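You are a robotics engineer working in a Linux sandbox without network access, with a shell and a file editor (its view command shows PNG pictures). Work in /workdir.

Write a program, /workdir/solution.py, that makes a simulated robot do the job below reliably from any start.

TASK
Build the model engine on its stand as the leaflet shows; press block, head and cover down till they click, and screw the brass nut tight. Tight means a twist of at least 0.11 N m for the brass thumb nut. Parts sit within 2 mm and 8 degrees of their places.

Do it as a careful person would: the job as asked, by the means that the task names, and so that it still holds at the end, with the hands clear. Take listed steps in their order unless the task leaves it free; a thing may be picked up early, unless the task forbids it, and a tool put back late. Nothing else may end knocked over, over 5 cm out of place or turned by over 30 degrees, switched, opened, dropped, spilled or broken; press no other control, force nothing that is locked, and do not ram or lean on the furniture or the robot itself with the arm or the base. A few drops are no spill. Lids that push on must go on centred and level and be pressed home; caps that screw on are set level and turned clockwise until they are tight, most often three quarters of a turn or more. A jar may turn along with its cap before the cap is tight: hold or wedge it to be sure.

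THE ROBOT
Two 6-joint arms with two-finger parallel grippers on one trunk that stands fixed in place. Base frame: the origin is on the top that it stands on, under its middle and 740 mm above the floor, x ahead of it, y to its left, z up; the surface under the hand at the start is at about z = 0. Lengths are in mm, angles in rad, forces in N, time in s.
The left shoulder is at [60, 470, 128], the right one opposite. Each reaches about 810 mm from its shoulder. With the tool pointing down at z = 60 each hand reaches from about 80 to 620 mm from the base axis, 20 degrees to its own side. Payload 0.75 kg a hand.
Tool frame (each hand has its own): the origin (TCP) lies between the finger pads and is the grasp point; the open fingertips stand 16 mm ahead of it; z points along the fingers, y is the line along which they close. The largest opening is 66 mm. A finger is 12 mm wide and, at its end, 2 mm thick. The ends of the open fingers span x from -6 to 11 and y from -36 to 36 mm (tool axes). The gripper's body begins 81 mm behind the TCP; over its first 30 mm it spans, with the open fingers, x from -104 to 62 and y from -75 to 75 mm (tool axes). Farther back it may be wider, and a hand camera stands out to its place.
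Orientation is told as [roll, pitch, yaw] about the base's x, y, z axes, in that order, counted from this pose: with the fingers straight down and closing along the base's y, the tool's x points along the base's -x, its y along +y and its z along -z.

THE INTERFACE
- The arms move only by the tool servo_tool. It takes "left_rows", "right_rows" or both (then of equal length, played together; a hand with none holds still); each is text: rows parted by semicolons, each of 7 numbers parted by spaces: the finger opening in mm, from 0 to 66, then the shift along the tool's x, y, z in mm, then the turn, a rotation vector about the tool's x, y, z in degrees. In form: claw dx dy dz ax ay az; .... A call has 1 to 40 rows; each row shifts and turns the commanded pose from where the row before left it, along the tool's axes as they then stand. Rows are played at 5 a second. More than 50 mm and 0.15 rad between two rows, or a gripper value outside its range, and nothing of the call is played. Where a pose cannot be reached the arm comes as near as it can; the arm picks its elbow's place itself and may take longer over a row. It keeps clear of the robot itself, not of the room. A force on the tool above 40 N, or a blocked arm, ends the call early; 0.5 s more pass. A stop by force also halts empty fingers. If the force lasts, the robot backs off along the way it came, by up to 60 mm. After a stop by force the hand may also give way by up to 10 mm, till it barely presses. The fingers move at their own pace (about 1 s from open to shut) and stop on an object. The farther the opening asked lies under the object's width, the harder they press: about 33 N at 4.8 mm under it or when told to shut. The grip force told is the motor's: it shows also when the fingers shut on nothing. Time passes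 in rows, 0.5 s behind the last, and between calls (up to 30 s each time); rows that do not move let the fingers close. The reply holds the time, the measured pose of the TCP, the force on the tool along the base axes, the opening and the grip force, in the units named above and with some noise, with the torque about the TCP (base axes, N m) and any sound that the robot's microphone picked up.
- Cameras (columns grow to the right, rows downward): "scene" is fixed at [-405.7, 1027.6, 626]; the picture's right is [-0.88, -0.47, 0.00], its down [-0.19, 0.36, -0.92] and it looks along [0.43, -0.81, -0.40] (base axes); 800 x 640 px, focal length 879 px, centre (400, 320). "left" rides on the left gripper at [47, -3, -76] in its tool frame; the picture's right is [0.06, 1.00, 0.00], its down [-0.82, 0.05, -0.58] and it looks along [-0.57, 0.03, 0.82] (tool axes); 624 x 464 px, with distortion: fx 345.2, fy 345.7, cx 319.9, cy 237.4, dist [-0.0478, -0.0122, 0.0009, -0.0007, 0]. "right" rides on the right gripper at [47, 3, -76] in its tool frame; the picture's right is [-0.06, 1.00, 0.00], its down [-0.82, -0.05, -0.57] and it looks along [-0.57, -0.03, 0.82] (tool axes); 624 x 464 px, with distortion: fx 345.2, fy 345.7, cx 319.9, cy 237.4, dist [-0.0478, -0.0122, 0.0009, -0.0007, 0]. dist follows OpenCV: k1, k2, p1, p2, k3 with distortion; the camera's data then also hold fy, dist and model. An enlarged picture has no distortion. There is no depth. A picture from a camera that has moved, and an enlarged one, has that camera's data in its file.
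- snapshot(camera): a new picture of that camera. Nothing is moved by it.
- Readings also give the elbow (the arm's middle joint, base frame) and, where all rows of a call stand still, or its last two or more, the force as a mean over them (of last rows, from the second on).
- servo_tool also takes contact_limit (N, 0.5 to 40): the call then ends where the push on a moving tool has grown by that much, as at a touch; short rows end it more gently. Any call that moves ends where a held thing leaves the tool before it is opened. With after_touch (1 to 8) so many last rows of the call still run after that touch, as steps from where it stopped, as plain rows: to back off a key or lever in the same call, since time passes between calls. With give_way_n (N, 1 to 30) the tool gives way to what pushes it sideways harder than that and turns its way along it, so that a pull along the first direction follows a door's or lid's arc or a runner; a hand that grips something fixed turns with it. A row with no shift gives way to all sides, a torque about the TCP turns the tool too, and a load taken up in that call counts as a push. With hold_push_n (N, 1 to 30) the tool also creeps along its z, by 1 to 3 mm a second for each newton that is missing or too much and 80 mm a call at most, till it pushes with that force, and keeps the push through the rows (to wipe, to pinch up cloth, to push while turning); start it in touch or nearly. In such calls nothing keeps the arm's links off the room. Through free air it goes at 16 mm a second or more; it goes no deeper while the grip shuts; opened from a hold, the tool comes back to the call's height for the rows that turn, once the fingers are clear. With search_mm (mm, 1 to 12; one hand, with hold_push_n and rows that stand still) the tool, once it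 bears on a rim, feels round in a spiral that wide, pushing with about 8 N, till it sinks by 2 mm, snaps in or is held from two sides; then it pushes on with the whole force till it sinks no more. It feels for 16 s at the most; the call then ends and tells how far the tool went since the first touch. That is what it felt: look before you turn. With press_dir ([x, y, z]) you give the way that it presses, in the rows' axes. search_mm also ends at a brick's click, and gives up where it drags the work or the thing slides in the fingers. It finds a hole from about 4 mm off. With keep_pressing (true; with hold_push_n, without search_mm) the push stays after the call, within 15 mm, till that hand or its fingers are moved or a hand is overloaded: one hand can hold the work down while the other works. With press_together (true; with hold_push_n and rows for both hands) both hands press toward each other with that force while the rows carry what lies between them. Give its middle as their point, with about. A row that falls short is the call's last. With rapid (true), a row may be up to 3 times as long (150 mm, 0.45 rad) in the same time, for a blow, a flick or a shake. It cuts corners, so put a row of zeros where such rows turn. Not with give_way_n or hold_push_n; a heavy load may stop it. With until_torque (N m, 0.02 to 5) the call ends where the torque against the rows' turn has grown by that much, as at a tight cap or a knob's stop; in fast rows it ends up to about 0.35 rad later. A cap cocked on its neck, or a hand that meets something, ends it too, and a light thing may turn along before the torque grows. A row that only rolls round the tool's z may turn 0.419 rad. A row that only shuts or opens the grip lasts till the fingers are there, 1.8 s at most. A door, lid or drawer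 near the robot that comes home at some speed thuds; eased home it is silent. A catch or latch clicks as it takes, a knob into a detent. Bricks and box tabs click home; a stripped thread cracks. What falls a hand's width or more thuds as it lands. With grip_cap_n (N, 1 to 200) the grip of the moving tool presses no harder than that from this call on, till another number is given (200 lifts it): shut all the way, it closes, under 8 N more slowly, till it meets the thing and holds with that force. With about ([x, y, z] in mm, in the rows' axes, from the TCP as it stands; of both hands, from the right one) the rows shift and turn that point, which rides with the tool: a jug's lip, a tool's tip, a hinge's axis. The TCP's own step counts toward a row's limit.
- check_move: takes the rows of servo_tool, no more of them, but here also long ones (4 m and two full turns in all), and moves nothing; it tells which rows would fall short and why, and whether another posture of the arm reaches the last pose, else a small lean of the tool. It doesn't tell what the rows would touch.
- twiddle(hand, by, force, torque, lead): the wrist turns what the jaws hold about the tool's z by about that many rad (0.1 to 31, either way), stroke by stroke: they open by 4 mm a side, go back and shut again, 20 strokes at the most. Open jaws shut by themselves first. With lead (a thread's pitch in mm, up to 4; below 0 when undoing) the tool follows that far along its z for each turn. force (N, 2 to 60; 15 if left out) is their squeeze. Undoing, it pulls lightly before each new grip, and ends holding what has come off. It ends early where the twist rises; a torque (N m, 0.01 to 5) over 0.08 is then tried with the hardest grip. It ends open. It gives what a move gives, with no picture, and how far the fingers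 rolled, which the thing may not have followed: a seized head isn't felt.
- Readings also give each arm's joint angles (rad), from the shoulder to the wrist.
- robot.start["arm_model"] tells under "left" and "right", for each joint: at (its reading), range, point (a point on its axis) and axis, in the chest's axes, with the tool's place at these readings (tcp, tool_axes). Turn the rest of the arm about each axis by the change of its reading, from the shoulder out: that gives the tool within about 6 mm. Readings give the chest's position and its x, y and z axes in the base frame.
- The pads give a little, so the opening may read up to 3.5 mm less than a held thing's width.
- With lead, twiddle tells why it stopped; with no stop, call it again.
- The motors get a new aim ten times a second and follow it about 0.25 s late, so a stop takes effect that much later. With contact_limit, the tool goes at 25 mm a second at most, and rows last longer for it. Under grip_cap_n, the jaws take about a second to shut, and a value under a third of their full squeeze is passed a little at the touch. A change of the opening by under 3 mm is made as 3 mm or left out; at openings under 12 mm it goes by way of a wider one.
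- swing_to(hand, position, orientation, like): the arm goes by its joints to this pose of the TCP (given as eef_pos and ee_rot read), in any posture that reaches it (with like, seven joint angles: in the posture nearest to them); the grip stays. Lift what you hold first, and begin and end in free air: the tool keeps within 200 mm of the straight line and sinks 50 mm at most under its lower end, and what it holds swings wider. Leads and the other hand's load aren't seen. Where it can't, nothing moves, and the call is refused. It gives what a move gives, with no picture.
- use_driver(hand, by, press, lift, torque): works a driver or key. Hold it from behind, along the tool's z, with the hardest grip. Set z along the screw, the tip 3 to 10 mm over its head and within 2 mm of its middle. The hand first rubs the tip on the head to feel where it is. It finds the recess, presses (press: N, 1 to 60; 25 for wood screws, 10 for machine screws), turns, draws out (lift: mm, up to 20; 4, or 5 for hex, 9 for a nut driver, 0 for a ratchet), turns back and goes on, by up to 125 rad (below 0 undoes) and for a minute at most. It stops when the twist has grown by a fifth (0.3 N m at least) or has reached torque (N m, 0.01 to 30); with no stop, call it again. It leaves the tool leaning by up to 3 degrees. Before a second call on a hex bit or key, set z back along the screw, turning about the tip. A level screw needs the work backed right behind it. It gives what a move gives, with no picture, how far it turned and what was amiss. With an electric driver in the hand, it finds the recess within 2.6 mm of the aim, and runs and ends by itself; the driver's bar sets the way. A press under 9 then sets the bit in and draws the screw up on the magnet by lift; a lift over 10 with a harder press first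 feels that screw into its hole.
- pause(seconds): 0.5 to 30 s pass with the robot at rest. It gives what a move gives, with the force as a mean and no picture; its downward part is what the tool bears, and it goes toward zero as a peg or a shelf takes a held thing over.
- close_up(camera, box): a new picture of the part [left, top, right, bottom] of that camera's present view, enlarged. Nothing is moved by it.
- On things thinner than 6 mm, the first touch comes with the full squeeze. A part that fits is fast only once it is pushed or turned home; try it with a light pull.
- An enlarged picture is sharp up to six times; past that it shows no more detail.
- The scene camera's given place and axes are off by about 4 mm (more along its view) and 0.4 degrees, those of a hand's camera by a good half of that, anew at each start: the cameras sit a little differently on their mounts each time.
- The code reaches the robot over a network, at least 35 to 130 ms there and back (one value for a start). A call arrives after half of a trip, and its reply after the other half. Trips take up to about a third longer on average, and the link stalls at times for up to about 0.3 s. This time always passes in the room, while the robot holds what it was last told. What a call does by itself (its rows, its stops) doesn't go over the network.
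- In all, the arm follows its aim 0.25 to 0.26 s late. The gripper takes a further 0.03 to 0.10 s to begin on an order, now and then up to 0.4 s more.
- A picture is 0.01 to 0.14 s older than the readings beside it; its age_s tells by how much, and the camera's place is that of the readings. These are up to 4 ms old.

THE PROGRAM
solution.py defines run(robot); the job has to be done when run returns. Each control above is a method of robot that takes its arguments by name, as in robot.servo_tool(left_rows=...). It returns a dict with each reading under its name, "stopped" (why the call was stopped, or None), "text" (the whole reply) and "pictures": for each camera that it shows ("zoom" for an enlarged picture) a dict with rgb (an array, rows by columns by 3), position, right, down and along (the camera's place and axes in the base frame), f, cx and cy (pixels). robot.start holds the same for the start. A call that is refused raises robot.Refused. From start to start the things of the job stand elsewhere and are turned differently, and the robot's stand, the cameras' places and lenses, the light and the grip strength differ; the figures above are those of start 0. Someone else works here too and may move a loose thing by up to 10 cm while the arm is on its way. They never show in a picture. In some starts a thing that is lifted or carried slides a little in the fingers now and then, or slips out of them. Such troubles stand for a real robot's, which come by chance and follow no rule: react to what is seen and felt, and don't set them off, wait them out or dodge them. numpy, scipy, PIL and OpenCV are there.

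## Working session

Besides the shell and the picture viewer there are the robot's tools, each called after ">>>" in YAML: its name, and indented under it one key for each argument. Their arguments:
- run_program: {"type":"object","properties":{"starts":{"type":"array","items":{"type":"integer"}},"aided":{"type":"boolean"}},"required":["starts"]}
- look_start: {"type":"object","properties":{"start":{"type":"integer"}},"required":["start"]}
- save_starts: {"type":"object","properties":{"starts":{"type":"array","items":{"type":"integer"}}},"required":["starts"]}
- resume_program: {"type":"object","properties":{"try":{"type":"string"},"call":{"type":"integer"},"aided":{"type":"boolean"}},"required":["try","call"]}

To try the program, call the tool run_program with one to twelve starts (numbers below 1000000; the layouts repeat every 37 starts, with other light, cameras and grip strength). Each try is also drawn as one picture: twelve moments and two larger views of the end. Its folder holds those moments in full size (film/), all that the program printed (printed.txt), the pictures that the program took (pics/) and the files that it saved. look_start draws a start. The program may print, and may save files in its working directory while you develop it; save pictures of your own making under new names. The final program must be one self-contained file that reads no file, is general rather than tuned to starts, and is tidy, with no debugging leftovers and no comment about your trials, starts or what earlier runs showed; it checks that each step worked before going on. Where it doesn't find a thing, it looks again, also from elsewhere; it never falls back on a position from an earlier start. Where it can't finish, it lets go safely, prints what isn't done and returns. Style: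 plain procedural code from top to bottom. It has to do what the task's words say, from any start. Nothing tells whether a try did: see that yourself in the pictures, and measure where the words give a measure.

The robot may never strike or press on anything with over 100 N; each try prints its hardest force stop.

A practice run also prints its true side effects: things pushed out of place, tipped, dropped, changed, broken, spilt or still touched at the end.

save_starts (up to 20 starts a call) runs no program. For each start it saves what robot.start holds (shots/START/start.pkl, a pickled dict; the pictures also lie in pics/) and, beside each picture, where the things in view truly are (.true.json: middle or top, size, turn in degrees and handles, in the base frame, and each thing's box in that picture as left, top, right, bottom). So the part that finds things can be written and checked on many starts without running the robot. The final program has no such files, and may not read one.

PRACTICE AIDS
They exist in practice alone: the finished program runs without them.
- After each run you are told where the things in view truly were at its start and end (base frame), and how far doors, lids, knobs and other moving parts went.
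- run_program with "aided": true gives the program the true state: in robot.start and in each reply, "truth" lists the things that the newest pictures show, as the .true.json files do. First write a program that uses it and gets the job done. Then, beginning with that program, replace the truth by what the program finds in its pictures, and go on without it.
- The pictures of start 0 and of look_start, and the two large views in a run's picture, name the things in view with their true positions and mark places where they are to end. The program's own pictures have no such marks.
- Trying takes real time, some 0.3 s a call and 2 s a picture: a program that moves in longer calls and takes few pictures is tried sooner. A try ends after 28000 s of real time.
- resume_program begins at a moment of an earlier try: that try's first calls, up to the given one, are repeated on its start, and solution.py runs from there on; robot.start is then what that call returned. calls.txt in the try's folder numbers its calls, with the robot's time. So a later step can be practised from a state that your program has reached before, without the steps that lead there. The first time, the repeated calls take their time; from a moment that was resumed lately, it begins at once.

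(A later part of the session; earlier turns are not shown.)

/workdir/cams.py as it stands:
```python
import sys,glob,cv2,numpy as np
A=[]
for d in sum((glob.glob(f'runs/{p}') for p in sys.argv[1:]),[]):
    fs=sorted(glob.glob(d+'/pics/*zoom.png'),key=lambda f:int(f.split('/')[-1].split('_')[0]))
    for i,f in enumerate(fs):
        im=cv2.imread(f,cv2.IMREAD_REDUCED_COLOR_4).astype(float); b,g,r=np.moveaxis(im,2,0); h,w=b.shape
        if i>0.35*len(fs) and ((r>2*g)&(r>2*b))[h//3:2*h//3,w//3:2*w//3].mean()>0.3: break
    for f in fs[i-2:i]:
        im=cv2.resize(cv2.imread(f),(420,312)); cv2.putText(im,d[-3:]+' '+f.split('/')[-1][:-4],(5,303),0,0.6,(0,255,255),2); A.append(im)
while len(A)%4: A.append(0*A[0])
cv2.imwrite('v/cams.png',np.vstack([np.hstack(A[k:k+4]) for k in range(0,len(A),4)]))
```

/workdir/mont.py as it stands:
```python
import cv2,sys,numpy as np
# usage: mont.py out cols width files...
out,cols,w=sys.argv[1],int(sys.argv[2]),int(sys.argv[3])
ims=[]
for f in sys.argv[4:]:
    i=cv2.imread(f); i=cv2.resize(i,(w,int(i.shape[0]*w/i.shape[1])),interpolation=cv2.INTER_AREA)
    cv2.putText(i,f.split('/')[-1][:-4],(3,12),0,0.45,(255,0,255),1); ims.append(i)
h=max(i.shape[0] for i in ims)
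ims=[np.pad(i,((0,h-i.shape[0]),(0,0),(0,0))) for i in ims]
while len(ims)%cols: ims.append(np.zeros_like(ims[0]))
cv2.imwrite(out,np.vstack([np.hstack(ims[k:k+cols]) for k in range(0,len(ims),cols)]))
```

>>> run_program:
  starts: [244,245,246,247,248,249,250,251,252,253]
  aided: false

```text
start 244: the program ran to its end; ended at 1894 s after 1171 calls; force stops 0; side effects: none; picture: runs/070_start244/film.png
truly, at the start (base frame, mm): crankshaft middle [285.0, 223.0, 34.0], turned -90.0 degrees; piston middle [212.0, 290.0, 36.0], turned -90.0 degrees; piston middle [164.0, 243.0, 14.0], turned -1.0 degrees; piston middle [178.0, 158.0, 22.0], turned 13.0 degrees; piston middle [164.0, 336.0, 23.0], turned 163.0 degrees; camshaft middle [258.0, -208.0, 25.0], turned -90.0 degrees; camshaft middle [308.0, -208.0, 25.0], turned -90.0 degrees; spark plug boot middle [365.0, -62.0, 23.0], turned 53.0 degrees; spark plug boot middle [365.0, -234.0, 23.0], turned 92.0 degrees; spark plug boot middle [202.0, -214.0, 25.0], turned -90.0 degrees; spark plug boot middle [202.0, -256.0, 25.0], turned -90.0 degrees; air cleaner middle [388.0, -318.0, 16.0], turned -137.0 degrees; cylinder block middle [390.0, 223.0, 48.0], turned -90.0 degrees; cylinder head middle [411.0, 45.0, 39.0], turned -90.0 degrees; cam cover middle [420.0, -135.0, 24.0], turned -90.0 degrees; engine stand middle [263.0, 5.0, 76.0], turned -90.0 degrees
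truly, at the end (base frame, mm): crankshaft middle [250.0, 5.0, 68.0], turned -89.0 degrees; camshaft middle [236.0, -3.0, 167.0], turned -89.0 degrees; spark plug boot middle [249.0, 20.0, 189.0], turned 57.0 degrees; spark plug boot middle [249.0, 48.0, 189.0], turned 39.0 degrees; spark plug boot middle [250.0, -36.0, 189.0], turned -49.0 degrees; spark plug boot middle [250.0, -8.0, 189.0], turned 26.0 degrees; air cleaner middle [308.0, 7.0, 171.0], turned -44.0 degrees; cylinder block middle [249.0, 6.0, 106.0], turned -89.0 degrees; cylinder head middle [272.0, 6.0, 163.0], turned -89.0 degrees; cam cover middle [249.0, 6.0, 172.0], turned -89.0 degrees; brass thumb nut middle [307.0, 7.0, 185.0], turned -140.0 degrees; engine leaflet middle [598.0, 81.0, 133.0], turned -89.0 degrees; engine project board middle [320.0, 5.0, 20.0], turned -90.0 degrees; engine stand middle [264.0, 6.0, 76.0], turned -89.0 degrees
The block has clicked home.
The head has clicked home.
The cover has clicked home.
The nut has taken a twist of 0.22 N m.
All parts are fitted.
The nut is tight.

start 245: the program ran to its end; ended at 1856 s after 1149 calls; force stops 0; side effects: none; picture: runs/070_start245/film.png
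truly, at the start (base frame, mm): crankshaft middle [285.0, 223.0, 34.0], turned -90.0 degrees; piston middle [163.0, 295.0, 14.0], turned 91.0 degrees; piston middle [212.0, 242.0, 36.0], turned -90.0 degrees; piston middle [169.0, 218.0, 14.0], turned -98.0 degrees; piston middle [66.0, 173.0, 12.0], turned -7.0 degrees; camshaft middle [258.0, -208.0, 25.0], turned -90.0 degrees; camshaft middle [352.0, -298.0, 16.0], turned -98.0 degrees; spark plug boot middle [179.0, -8.0, 23.0], turned 167.0 degrees; spark plug boot middle [173.0, -266.0, 23.0], turned -93.0 degrees; spark plug boot middle [202.0, -214.0, 25.0], turned -90.0 degrees; spark plug boot middle [265.0, -301.0, 23.0], turned -118.0 degrees; air cleaner middle [443.0, -293.0, 17.0], turned 44.0 degrees; cylinder block middle [390.0, 223.0, 48.0], turned -90.0 degrees; cylinder head middle [411.0, 45.0, 39.0], turned -90.0 degrees; cam cover middle [420.0, -135.0, 24.0], turned -90.0 degrees; brass thumb nut middle [161.0, -132.0, 8.0], turned -34.0 degrees
truly, at the end (base frame, mm): crankshaft middle [249.0, 4.0, 68.0], turned -90.0 degrees; camshaft middle [263.0, -3.0, 167.0], turned -90.0 degrees; camshaft middle [234.0, -4.0, 167.0], turned -90.0 degrees; spark plug boot middle [249.0, -9.0, 189.0], turned -169.0 degrees; spark plug boot middle [249.0, 19.0, 189.0], turned -174.0 degrees; spark plug boot middle [248.0, -37.0, 189.0], turned -55.0 degrees; spark plug boot middle [249.0, 47.0, 189.0], turned 130.0 degrees; air cleaner middle [306.0, 5.0, 171.0], turned -68.0 degrees; cylinder block middle [249.0, 5.0, 106.0], turned -90.0 degrees; cylinder head middle [271.0, 5.0, 163.0], turned -90.0 degrees; cam cover middle [249.0, 5.0, 172.0], turned -90.0 degrees; brass thumb nut middle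 [307.0, 5.0, 185.0], turned -137.0 degrees; engine project board middle [320.0, 5.0, 20.0], turned -90.0 degrees; engine stand middle [264.0, 5.0, 76.0], turned -90.0 degrees
The block has clicked home.
The head has clicked home.
The cover has clicked home.
The nut has taken a twist of 0.17 N m.
All parts are fitted.
The nut is tight.

start 246: the program ran to its end; ended at 2097 s after 1218 calls; force stops 0; side effects: none; picture: runs/070_start246/film.png
truly, at the start (base frame, mm): crankshaft middle [288.0, 314.0, 27.0], turned 168.0 degrees; piston middle [149.0, 284.0, 22.0], turned 168.0 degrees; piston middle [79.0, 308.0, 21.0], turned -34.0 degrees; piston middle [184.0, 122.0, 33.0], turned 105.0 degrees; piston middle [177.0, 334.0, 23.0], turned 52.0 degrees; camshaft middle [158.0, -209.0, 25.0], turned -90.0 degrees; camshaft middle [208.0, -209.0, 25.0], turned -90.0 degrees; spark plug boot middle [71.0, -225.0, 23.0], turned 172.0 degrees; spark plug boot middle [36.0, -277.0, 7.0], turned -75.0 degrees; spark plug boot middle [105.0, -314.0, 23.0], turned -70.0 degrees; air cleaner middle [360.0, -274.0, 17.0], turned -98.0 degrees; cylinder block middle [286.0, 198.0, 37.0], turned 129.0 degrees; cylinder head middle [311.0, 45.0, 39.0], turned -90.0 degrees; cam cover middle [310.0, -125.0, 24.0], turned -90.0 degrees; brass thumb nut middle [253.0, -284.0, 17.0], turned -63.0 degrees; engine leaflet middle [486.0, 37.0, 133.0], turned -90.0 degrees
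truly, at the end (base frame, mm): crankshaft middle [149.0, 6.0, 68.0], turned -90.0 degrees; camshaft middle [135.0, -1.0, 167.0], turned -91.0 degrees; camshaft middle [163.0, -2.0, 167.0], turned -90.0 degrees; spark plug boot middle [149.0, 48.0, 189.0], turned 107.0 degrees; spark plug boot middle [149.0, 21.0, 189.0], turned -152.0 degrees; spark plug boot middle [149.0, -35.0, 189.0], turned 17.0 degrees; spark plug boot middle [149.0, -7.0, 189.0], turned -175.0 degrees; air cleaner middle [207.0, 6.0, 171.0], turned -81.0 degrees; cylinder block middle [149.0, 7.0, 106.0], turned -90.0 degrees; cylinder head middle [172.0, 6.0, 163.0], turned -90.0 degrees; cam cover middle [149.0, 7.0, 172.0], turned -90.0 degrees; brass thumb nut middle [207.0, 6.0, 185.0], turned 23.0 degrees; engine leaflet middle [486.0, 37.0, 133.0], turned -90.0 degrees; folded blue t-shirt middle [160.0, 703.0, 31.0], turned -89.0 degrees
The block has clicked home.
The head has clicked home.
The cover has clicked home.
The nut has taken a twist of 0.20 N m.
All parts are fitted.
The nut is tight.

start 247: the program ran to its end; ended at 1861 s after 1119 calls; force stops 0; side effects: none; picture: runs/070_start247/film.png
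truly, at the start (base frame, mm): crankshaft middle [285.0, 223.0, 34.0], turned -90.0 degrees; piston middle [115.0, 296.0, 12.0], turned 0.0 degrees; piston middle [212.0, 242.0, 36.0], turned -90.0 degrees; piston middle [160.0, 230.0, 23.0], turned -78.0 degrees; piston middle [177.0, 154.0, 21.0], turned -169.0 degrees; camshaft middle [258.0, -208.0, 25.0], turned -90.0 degrees; camshaft middle [308.0, -208.0, 25.0], turned -90.0 degrees; spark plug boot middle [225.0, -169.0, 23.0], turned 24.0 degrees; spark plug boot middle [403.0, -228.0, 23.0], turned 100.0 degrees; spark plug boot middle [202.0, -214.0, 25.0], turned -90.0 degrees; spark plug boot middle [202.0, -256.0, 25.0], turned -90.0 degrees; air cleaner middle [255.0, -330.0, 13.0], turned -151.0 degrees; cylinder block middle [390.0, 223.0, 48.0], turned -90.0 degrees; cylinder head middle [411.0, 45.0, 39.0], turned -90.0 degrees; cam cover middle [420.0, -135.0, 24.0], turned -90.0 degrees; brass thumb nut middle [344.0, -303.0, 17.0], turned -9.0 degrees
truly, at the end (base frame, mm): crankshaft middle [248.0, 6.0, 68.0], turned -90.0 degrees; camshaft middle [235.0, -3.0, 167.0], turned -90.0 degrees; camshaft middle [263.0, -3.0, 167.0], turned -90.0 degrees; spark plug boot middle [248.0, 19.0, 189.0], turned -53.0 degrees; spark plug boot middle [249.0, 48.0, 189.0], turned -159.0 degrees; spark plug boot middle [249.0, -36.0, 189.0], turned -134.0 degrees; spark plug boot middle [249.0, -9.0, 189.0], turned 6.0 degrees; air cleaner middle [306.0, 6.0, 171.0], turned -48.0 degrees; cylinder block middle [249.0, 6.0, 106.0], turned -90.0 degrees; cylinder head middle [272.0, 6.0, 163.0], turned -90.0 degrees; cam cover middle [249.0, 6.0, 172.0], turned -90.0 degrees; brass thumb nut middle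 [307.0, 6.0, 185.0], turned 160.0 degrees; folded blue t-shirt middle [260.0, 703.0, 31.0], turned -89.0 degrees; folded blue t-shirt middle [263.0, 707.0, 10.0], turned -91.0 degrees; engine project board middle [320.0, 5.0, 20.0], turned -90.0 degrees; engine stand middle [264.0, 6.0, 76.0], turned -90.0 degrees
The block has clicked home.
Setback: the piston has moved
Setback: the piston is not where it was
The head has clicked home.
The cover has clicked home.
Setback: the cleaner is not home
The nut has taken a twist of 0.18 N m.
All parts are fitted.
The nut is tight.

start 248: the program ran to its end; ended at 1899 s after 1163 calls; force stops 0; side effects: none; picture: runs/070_start248/film.png
truly, at the start (base frame, mm): crankshaft middle [285.0, 223.0, 34.0], turned -90.0 degrees; piston middle [212.0, 242.0, 36.0], turned -90.0 degrees; piston middle [158.0, 151.0, 23.0], turned 28.0 degrees; piston middle [155.0, 195.0, 23.0], turned 20.0 degrees; camshaft middle [258.0, -208.0, 25.0], turned -90.0 degrees; camshaft middle [179.0, -322.0, 13.0], turned 17.0 degrees; spark plug boot middle [343.0, -274.0, 23.0], turned -85.0 degrees; spark plug boot middle [356.0, -139.0, 23.0], turned 161.0 degrees; spark plug boot middle [233.0, -215.0, 17.0], turned 117.0 degrees; spark plug boot middle [271.0, -306.0, 23.0], turned -57.0 degrees; air cleaner middle [485.0, -268.0, 13.0], turned -171.0 degrees; cylinder block middle [390.0, 223.0, 48.0], turned -90.0 degrees; cylinder head middle [411.0, 45.0, 39.0], turned -90.0 degrees; cam cover middle [420.0, -135.0, 24.0], turned -90.0 degrees; brass thumb nut middle [343.0, -202.0, 17.0], turned 46.0 degrees; engine stand middle [263.0, 5.0, 76.0], turned -90.0 degrees
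truly, at the end (base frame, mm): crankshaft middle [249.0, 7.0, 68.0], turned -90.0 degrees; camshaft middle [263.0, -3.0, 167.0], turned -90.0 degrees; camshaft middle [235.0, -2.0, 167.0], turned -90.0 degrees; spark plug boot middle [249.0, 21.0, 189.0], turned -145.0 degrees; spark plug boot middle [249.0, 48.0, 189.0], turned 143.0 degrees; spark plug boot middle [249.0, -35.0, 189.0], turned 32.0 degrees; spark plug boot middle [249.0, -7.0, 189.0], turned -103.0 degrees; air cleaner middle [307.0, 7.0, 171.0], turned -172.0 degrees; cylinder block middle [249.0, 6.0, 106.0], turned -90.0 degrees; cylinder head middle [272.0, 6.0, 163.0], turned -90.0 degrees; cam cover middle [249.0, 6.0, 172.0], turned -90.0 degrees; brass thumb nut middle [307.0, 6.0, 185.0], turned 156.0 degrees; engine project board middle [320.0, 5.0, 20.0], turned -90.0 degrees; engine stand middle [264.0, 6.0, 76.0], turned -90.0 degrees
The block has clicked home.
The head has clicked home.
Setback: the cover has moved
The cover has clicked home.
The nut has taken a twist of 0.20 N m.
All parts are fitted.
The nut is tight.

start 249: the program ran to its end; ended at 1963 s after 1176 calls; force stops 0; side effects: none; picture: runs/070_start249/film.png
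truly, at the start (base frame, mm): crankshaft middle [285.0, 223.0, 34.0], turned -90.0 degrees; piston middle [212.0, 290.0, 36.0], turned -90.0 degrees; piston middle [212.0, 242.0, 36.0], turned -90.0 degrees; piston middle [169.0, 130.0, 22.0], turned 43.0 degrees; piston middle [387.0, 316.0, 22.0], turned 80.0 degrees; camshaft middle [258.0, -209.0, 25.0], turned -90.0 degrees; camshaft middle [308.0, -209.0, 25.0], turned -90.0 degrees; spark plug boot middle [369.0, -59.0, 23.0], turned -99.0 degrees; spark plug boot middle [371.0, -292.0, 23.0], turned 136.0 degrees; spark plug boot middle [202.0, -214.0, 25.0], turned -90.0 degrees; spark plug boot middle [226.0, -302.0, 23.0], turned -47.0 degrees; air cleaner middle [450.0, -294.0, 17.0], turned 70.0 degrees; cylinder block middle [390.0, 223.0, 48.0], turned -90.0 degrees; cylinder head middle [411.0, 45.0, 39.0], turned -90.0 degrees; cam cover middle [420.0, -135.0, 24.0], turned -90.0 degrees; brass thumb nut middle [355.0, -184.0, 17.0], turned 117.0 degrees
truly, at the end (base frame, mm): crankshaft middle [248.0, 5.0, 68.0], turned -90.0 degrees; camshaft middle [235.0, -3.0, 167.0], turned -90.0 degrees; camshaft middle [262.0, -3.0, 167.0], turned -90.0 degrees; spark plug boot middle [248.0, 20.0, 189.0], turned -93.0 degrees; spark plug boot middle [249.0, 48.0, 189.0], turned 98.0 degrees; spark plug boot middle [249.0, -36.0, 189.0], turned -45.0 degrees; spark plug boot middle [248.0, -8.0, 189.0], turned -142.0 degrees; air cleaner middle [307.0, 6.0, 171.0], turned -65.0 degrees; cylinder block middle [249.0, 6.0, 106.0], turned -90.0 degrees; cylinder head middle [271.0, 6.0, 163.0], turned -90.0 degrees; cam cover middle [249.0, 6.0, 172.0], turned -90.0 degrees; brass thumb nut middle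 [307.0, 6.0, 185.0], turned -33.0 degrees; folded blue t-shirt middle [260.0, 703.0, 31.0], turned -89.0 degrees; folded blue t-shirt middle [263.0, 707.0, 10.0], turned -91.0 degrees; engine project board middle [320.0, 5.0, 20.0], turned -90.0 degrees; engine stand middle [264.0, 6.0, 76.0], turned -90.0 degrees
The block has clicked home.
Setback: the piston has moved
Setback: the piston is not where it was
The head has clicked home.
The cover has clicked home.
The nut has taken a twist of 0.19 N m.
All parts are fitted.
The nut is tight.

start 250: the program ran to its end; ended at 1973 s after 1266 calls; force stops 0; side effects: none; picture: runs/070_start250/film.png
truly, at the start (base frame, mm): crankshaft middle [285.0, 223.0, 34.0], turned -90.0 degrees; piston middle [212.0, 290.0, 36.0], turned -90.0 degrees; piston middle [212.0, 242.0, 36.0], turned -90.0 degrees; piston middle [178.0, 200.0, 22.0], turned 14.0 degrees; piston middle [212.0, 146.0, 36.0], turned -90.0 degrees; camshaft middle [258.0, -208.0, 25.0], turned -90.0 degrees; camshaft middle [308.0, -208.0, 25.0], turned -90.0 degrees; spark plug boot middle [178.0, 135.0, 23.0], turned 14.0 degrees; spark plug boot middle [268.0, -326.0, 13.0], turned 121.0 degrees; spark plug boot middle [202.0, -214.0, 25.0], turned -90.0 degrees; spark plug boot middle [217.0, -287.0, 23.0], turned -135.0 degrees; air cleaner middle [396.0, -252.0, 17.0], turned -84.0 degrees; cylinder block middle [400.0, 224.0, 37.0], turned -12.0 degrees; cylinder head middle [411.0, 45.0, 39.0], turned -90.0 degrees; cam cover middle [420.0, -135.0, 24.0], turned -90.0 degrees; brass thumb nut middle [398.0, -322.0, 12.0], turned 0.0 degrees
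truly, at the end (base frame, mm): crankshaft middle [249.0, 6.0, 68.0], turned -90.0 degrees; camshaft middle [235.0, -2.0, 167.0], turned -90.0 degrees; camshaft middle [263.0, -3.0, 167.0], turned -90.0 degrees; spark plug boot middle [248.0, 48.0, 189.0], turned -28.0 degrees; spark plug boot middle [249.0, -8.0, 189.0], turned -143.0 degrees; spark plug boot middle [249.0, -36.0, 189.0], turned -128.0 degrees; spark plug boot middle [249.0, 20.0, 189.0], turned -29.0 degrees; air cleaner middle [307.0, 6.0, 171.0], turned 105.0 degrees; cylinder block middle [249.0, 6.0, 106.0], turned -90.0 degrees; cylinder head middle [271.0, 6.0, 163.0], turned -90.0 degrees; cam cover middle [249.0, 6.0, 172.0], turned -90.0 degrees; brass thumb nut middle [307.0, 6.0, 185.0], turned 113.0 degrees; folded blue t-shirt middle [260.0, 703.0, 31.0], turned -89.0 degrees; folded blue t-shirt middle [263.0, 707.0, 10.0], turned -91.0 degrees; engine project board middle [320.0, 5.0, 20.0], turned -90.0 degrees; engine stand middle [264.0, 6.0, 76.0], turned -90.0 degrees
The block has clicked home.
The head has clicked home.
The cover has clicked home.
The nut has taken a twist of 0.17 N m.
All parts are fitted.
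The nut is tight.

start 251: the program ran to its end; ended at 2015 s after 1246 calls; force stops 0; side effects: none; picture: runs/070_start251/film.png
truly, at the start (base frame, mm): crankshaft middle [185.0, 223.0, 34.0], turned -90.0 degrees; piston middle [112.0, 290.0, 36.0], turned -90.0 degrees; piston middle [84.0, 248.0, 22.0], turned -171.0 degrees; piston middle [238.0, 306.0, 22.0], turned -6.0 degrees; piston middle [59.0, 177.0, 23.0], turned 118.0 degrees; camshaft middle [158.0, -208.0, 25.0], turned -90.0 degrees; camshaft middle [208.0, -209.0, 25.0], turned -90.0 degrees; spark plug boot middle [233.0, 168.0, 23.0], turned -136.0 degrees; spark plug boot middle [294.0, -356.0, 13.0], turned -60.0 degrees; spark plug boot middle [103.0, -285.0, 23.0], turned -124.0 degrees; spark plug boot middle [108.0, -330.0, 7.0], turned 1.0 degrees; air cleaner middle [220.0, -329.0, 13.0], turned -82.0 degrees; cylinder block middle [290.0, 223.0, 48.0], turned -90.0 degrees; cylinder head middle [311.0, 45.0, 39.0], turned -90.0 degrees; cam cover middle [320.0, -135.0, 24.0], turned -90.0 degrees; brass thumb nut middle [264.0, -122.0, 17.0], turned 177.0 degrees
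truly, at the end (base frame, mm): crankshaft middle [151.0, 4.0, 68.0], turned -90.0 degrees; camshaft middle [137.0, -4.0, 167.0], turned -90.0 degrees; spark plug boot middle [150.0, 47.0, 189.0], turned -112.0 degrees; spark plug boot middle [151.0, -9.0, 189.0], turned -134.0 degrees; spark plug boot middle [150.0, 19.0, 189.0], turned -12.0 degrees; spark plug boot middle [151.0, -37.0, 189.0], turned 142.0 degrees; air cleaner middle [208.0, 6.0, 171.0], turned 172.0 degrees; cylinder block middle [151.0, 5.0, 106.0], turned -90.0 degrees; cylinder head middle [173.0, 5.0, 163.0], turned -90.0 degrees; cam cover middle [151.0, 5.0, 172.0], turned -90.0 degrees; brass thumb nut middle [209.0, 5.0, 185.0], turned 116.0 degrees; engine leaflet middle [489.0, -58.0, 133.0], turned -92.0 degrees; folded blue t-shirt middle [160.0, 703.0, 31.0], turned -89.0 degrees
The block has clicked home.
The head has clicked home.
The cover has clicked home.
The nut has taken a twist of 0.17 N m.
All parts are fitted.
The nut is tight.

start 252: the program ran to its end; ended at 2263 s after 1395 calls; force stops 0; side effects: none; picture: runs/070_start252/film.png
truly, at the start (base frame, mm): crankshaft middle [336.0, 304.0, 27.0], turned 7.0 degrees; piston middle [112.0, 290.0, 36.0], turned -90.0 degrees; piston middle [196.0, 238.0, 33.0], turned -114.0 degrees; piston middle [155.0, 336.0, 23.0], turned -134.0 degrees; piston middle [-45.0, 110.0, 12.0], turned 4.0 degrees; camshaft middle [158.0, -208.0, 25.0], turned -90.0 degrees; camshaft middle [208.0, -208.0, 25.0], turned -90.0 degrees; spark plug boot middle [285.0, -304.0, 23.0], turned -56.0 degrees; spark plug boot middle [252.0, -148.0, 23.0], turned -144.0 degrees; spark plug boot middle [109.0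, -290.0, 23.0], turned 33.0 degrees; spark plug boot middle [102.0, -256.0, 25.0], turned -90.0 degrees; air cleaner middle [354.0, -265.0, 17.0], turned -117.0 degrees; cylinder block middle [299.0, 205.0, 37.0], turned -173.0 degrees; cylinder head middle [311.0, 45.0, 39.0], turned -90.0 degrees; cam cover middle [320.0, -135.0, 24.0], turned -90.0 degrees; engine leaflet middle [490.0, 25.0, 133.0], turned -92.0 degrees
truly, at the end (base frame, mm): crankshaft middle [150.0, 4.0, 68.0], turned -90.0 degrees; camshaft middle [135.0, -4.0, 167.0], turned -90.0 degrees; spark plug boot middle [150.0, 19.0, 189.0], turned -87.0 degrees; spark plug boot middle [150.0, 46.0, 189.0], turned 89.0 degrees; spark plug boot middle [149.0, -9.0, 189.0], turned 126.0 degrees; spark plug boot middle [150.0, -37.0, 189.0], turned -9.0 degrees; air cleaner middle [208.0, 5.0, 171.0], turned -84.0 degrees; cylinder block middle [150.0, 5.0, 106.0], turned -90.0 degrees; cylinder head middle [172.0, 5.0, 163.0], turned -90.0 degrees; cam cover middle [150.0, 5.0, 172.0], turned -90.0 degrees; brass thumb nut middle [208.0, 5.0, 185.0], turned 88.0 degrees; engine leaflet middle [490.0, 25.0, 133.0], turned -92.0 degrees
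The block has clicked home.
Setback: the left arm does not reach there
Setback: the piston is not where it was
Setback: the head has slipped from the fingers
The head has clicked home.
The cover has clicked home.
The nut has taken a twist of 0.19 N m.
All parts are fitted.
The nut is tight.

start 253: the program ran to its end; ended at 1869 s after 1183 calls; force stops 0; side effects: none; picture: runs/070_start253/film.png
truly, at the start (base frame, mm): crankshaft middle [285.0, 223.0, 34.0], turned -90.0 degrees; piston middle [233.0, 322.0, 21.0], turned 67.0 degrees; piston middle [212.0, 242.0, 36.0], turned -90.0 degrees; piston middle [159.0, 156.0, 23.0], turned 164.0 degrees; piston middle [164.0, 116.0, 23.0], turned -82.0 degrees; camshaft middle [258.0, -208.0, 25.0], turned -90.0 degrees; camshaft middle [308.0, -208.0, 25.0], turned -90.0 degrees; spark plug boot middle [236.0, -113.0, 23.0], turned 162.0 degrees; spark plug boot middle [350.0, -66.0, 23.0], turned -124.0 degrees; spark plug boot middle [202.0, -214.0, 25.0], turned -90.0 degrees; spark plug boot middle [236.0, -407.0, 7.0], turned 43.0 degrees; air cleaner middle [479.0, -325.0, 13.0], turned 5.0 degrees; cylinder block middle [390.0, 223.0, 48.0], turned -90.0 degrees; cylinder head middle [411.0, 45.0, 39.0], turned -90.0 degrees; cam cover middle [420.0, -135.0, 24.0], turned -90.0 degrees; brass thumb nut middle [353.0, -131.0, 17.0], turned -39.0 degrees
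truly, at the end (base frame, mm): crankshaft middle [248.0, 7.0, 68.0], turned -90.0 degrees; camshaft middle [234.0, -3.0, 167.0], turned -90.0 degrees; camshaft middle [262.0, -2.0, 167.0], turned -90.0 degrees; spark plug boot middle [248.0, 20.0, 189.0], turned 139.0 degrees; spark plug boot middle [248.0, 48.0, 189.0], turned 164.0 degrees; spark plug boot middle [248.0, -7.0, 189.0], turned -24.0 degrees; spark plug boot middle [249.0, -35.0, 189.0], turned 99.0 degrees; air cleaner middle [306.0, 7.0, 171.0], turned 73.0 degrees; cylinder block middle [248.0, 6.0, 106.0], turned -90.0 degrees; cylinder head middle [271.0, 6.0, 163.0], turned -90.0 degrees; cam cover middle [248.0, 6.0, 172.0], turned -90.0 degrees; brass thumb nut middle [306.0, 6.0, 185.0], turned 51.0 degrees; folded blue t-shirt middle [260.0, 703.0, 31.0], turned -89.0 degrees; folded blue t-shirt middle [263.0, 707.0, 10.0], turned -91.0 degrees; engine leaflet middle [583.0, -61.0, 133.0], turned -90.0 degrees; engine project board middle [320.0, 5.0, 20.0], turned -90.0 degrees
The block has clicked home.
The head has clicked home.
The cover has clicked home.
The nut has taken a twist of 0.21 N m.
All parts are fitted.
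The nut is tight.
```

```bash
cd /workdir && python hid.py 070 && python cams.py '070_start*' && cmp solution.py runs/070_start244/solution.py && echo same; grep -il "heard to fall" runs/069_*/printed.txt runs/070_*/printed.txt
```

```text
same
```

View /workdir/v/cams.png

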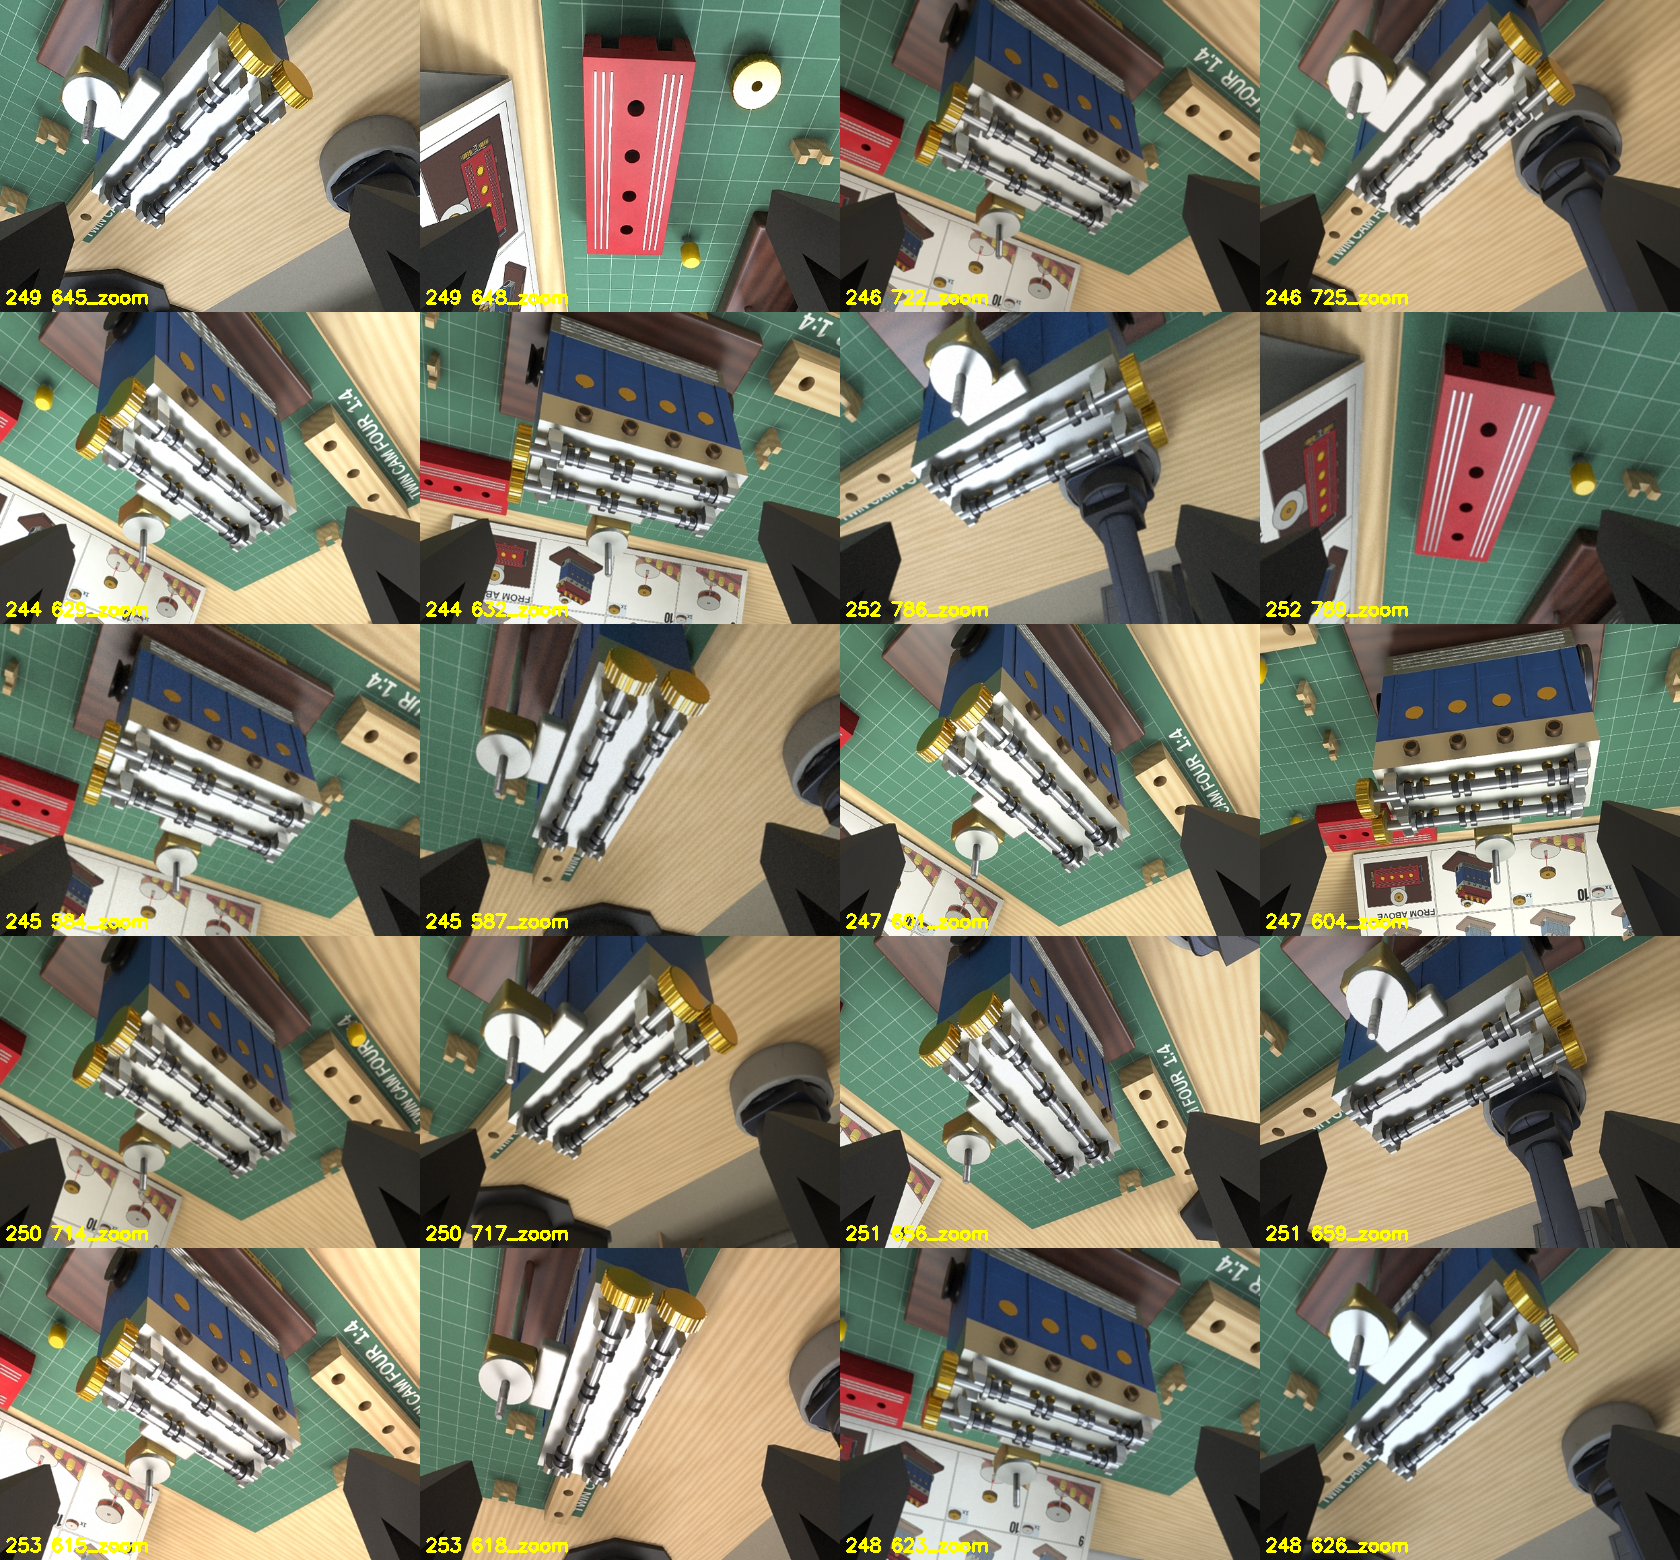

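View /workdir/v/hid.png

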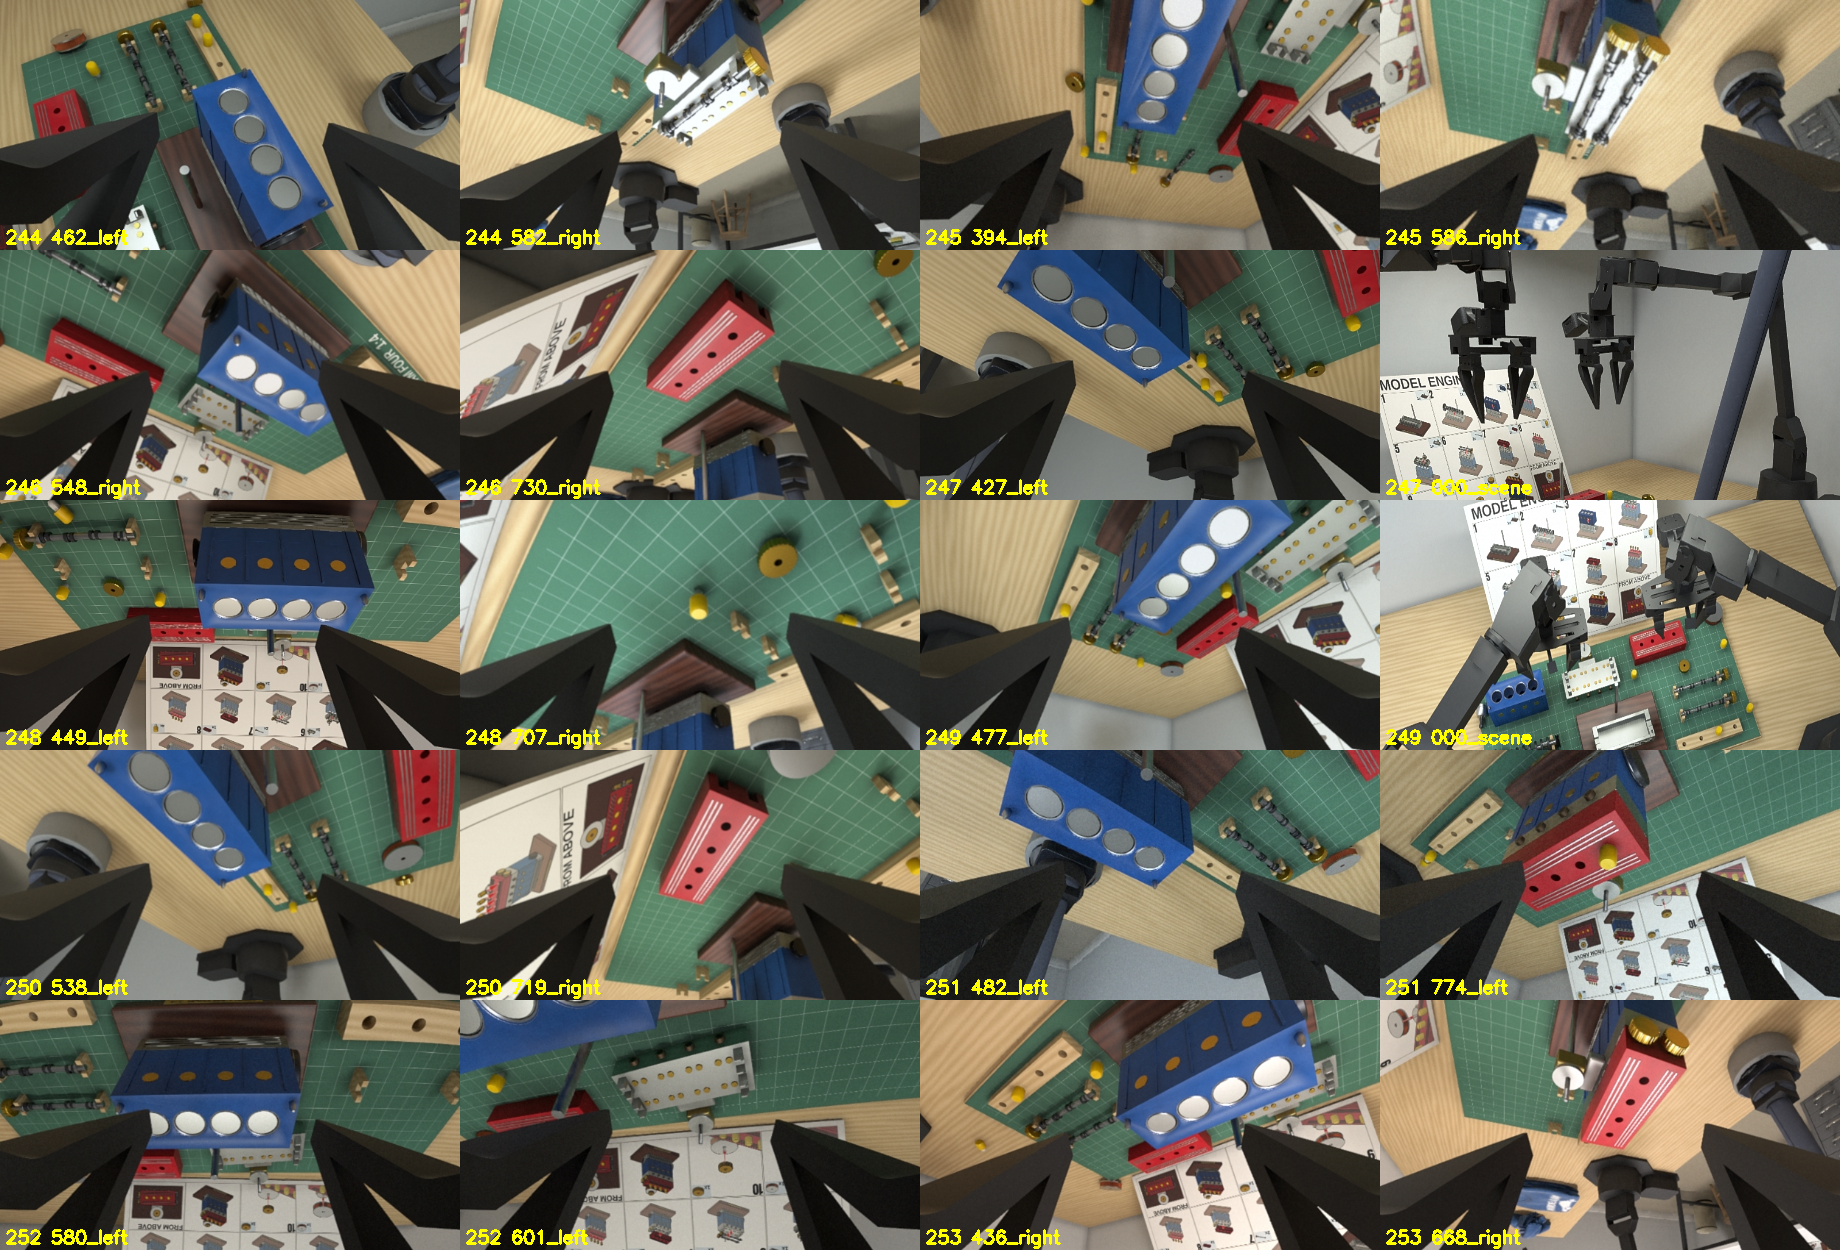

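```bash
cd /workdir; ls runs/070_start247/pics/*zoom.png | awk -F/ '{split($NF,a,"_"); print a[1]+0, $0}' | sort -n | tail -44 | head -24 | cut -d' ' -f2 > v/l.txt; python mont.py v/c247.png 6 300 $(cat v/l.txt); grep -n -i "trial\|start [0-9]\|run [0-9]\|debug\|TODO\|truth\|earlier\|practice" solution.py; grep -n "^import\|^from" solution.py; grep -n "print(" solution.py; sed -n 1,30p solution.py
```

```text
7:import contextlib
8:import itertools
9:from types import SimpleNamespace as Record
11:import cv2
12:import numpy as np
13:from scipy.ndimage import gaussian_filter1d
14:from scipy.optimize import least_squares
15:from scipy.spatial.transform import Rotation
708:            print("Something was heard to fall.")
1843:        print(f"The {thing.kind} has clicked home.")
1936:            print(f"The nut has taken a twist of {twist:.2f} N m.")
2082:            print("Setback:", setback)
2112:        print("Nothing is built: the mat with the stand is not to be seen.")
2120:    print("Not fitted: " + ", ".join(missing) if missing else "All parts are fitted.")
2121:    print("The nut is tight." if tight else "The nut is not tight.")
"""Builds the model engine on its stand, in the leaflet's order.

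The hand cameras do all the measuring. The mat's grid and the stand tell where a hand truly is; simple models of the
parts, fitted to colours and edges, tell where the parts lie, how they sit in the fingers and whether they are home.
Lengths are in mm and angles in rad. A pose is a 4 x 4 matrix, a small motion six numbers (shift, then turn).
"""
import contextlib
import itertools
from types import SimpleNamespace as Record

import cv2
import numpy as np
from scipy.ndimage import gaussian_filter1d
from scipy.optimize import least_squares
from scipy.spatial.transform import Rotation

# ---------------------------------------------------------------------------------------------------------------------
# Poses
# ---------------------------------------------------------------------------------------------------------------------

X, Y, Z = np.eye(3)
DOWN = np.diag([-1.0, 1.0, -1.0])
DICE = np.random.default_rng(1)
norm = np.linalg.norm


def unit(v):
    return v / np.maximum(norm(v, axis=-1, keepdims=True), 1e-9)
```

View /workdir/v/c247.png

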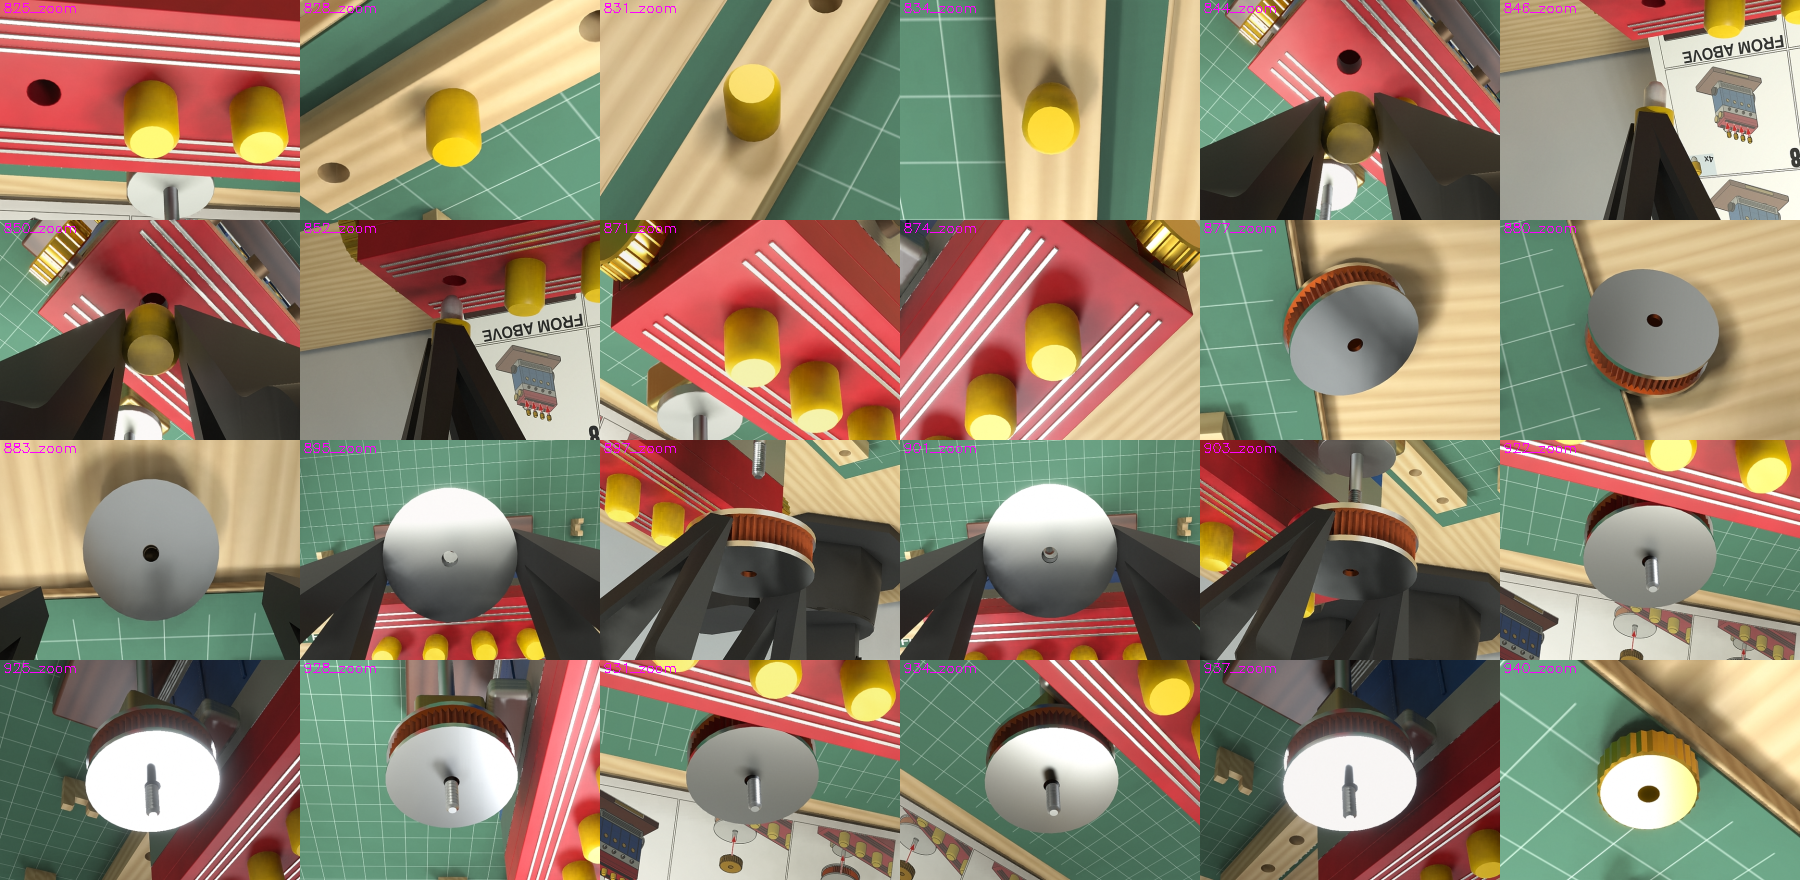

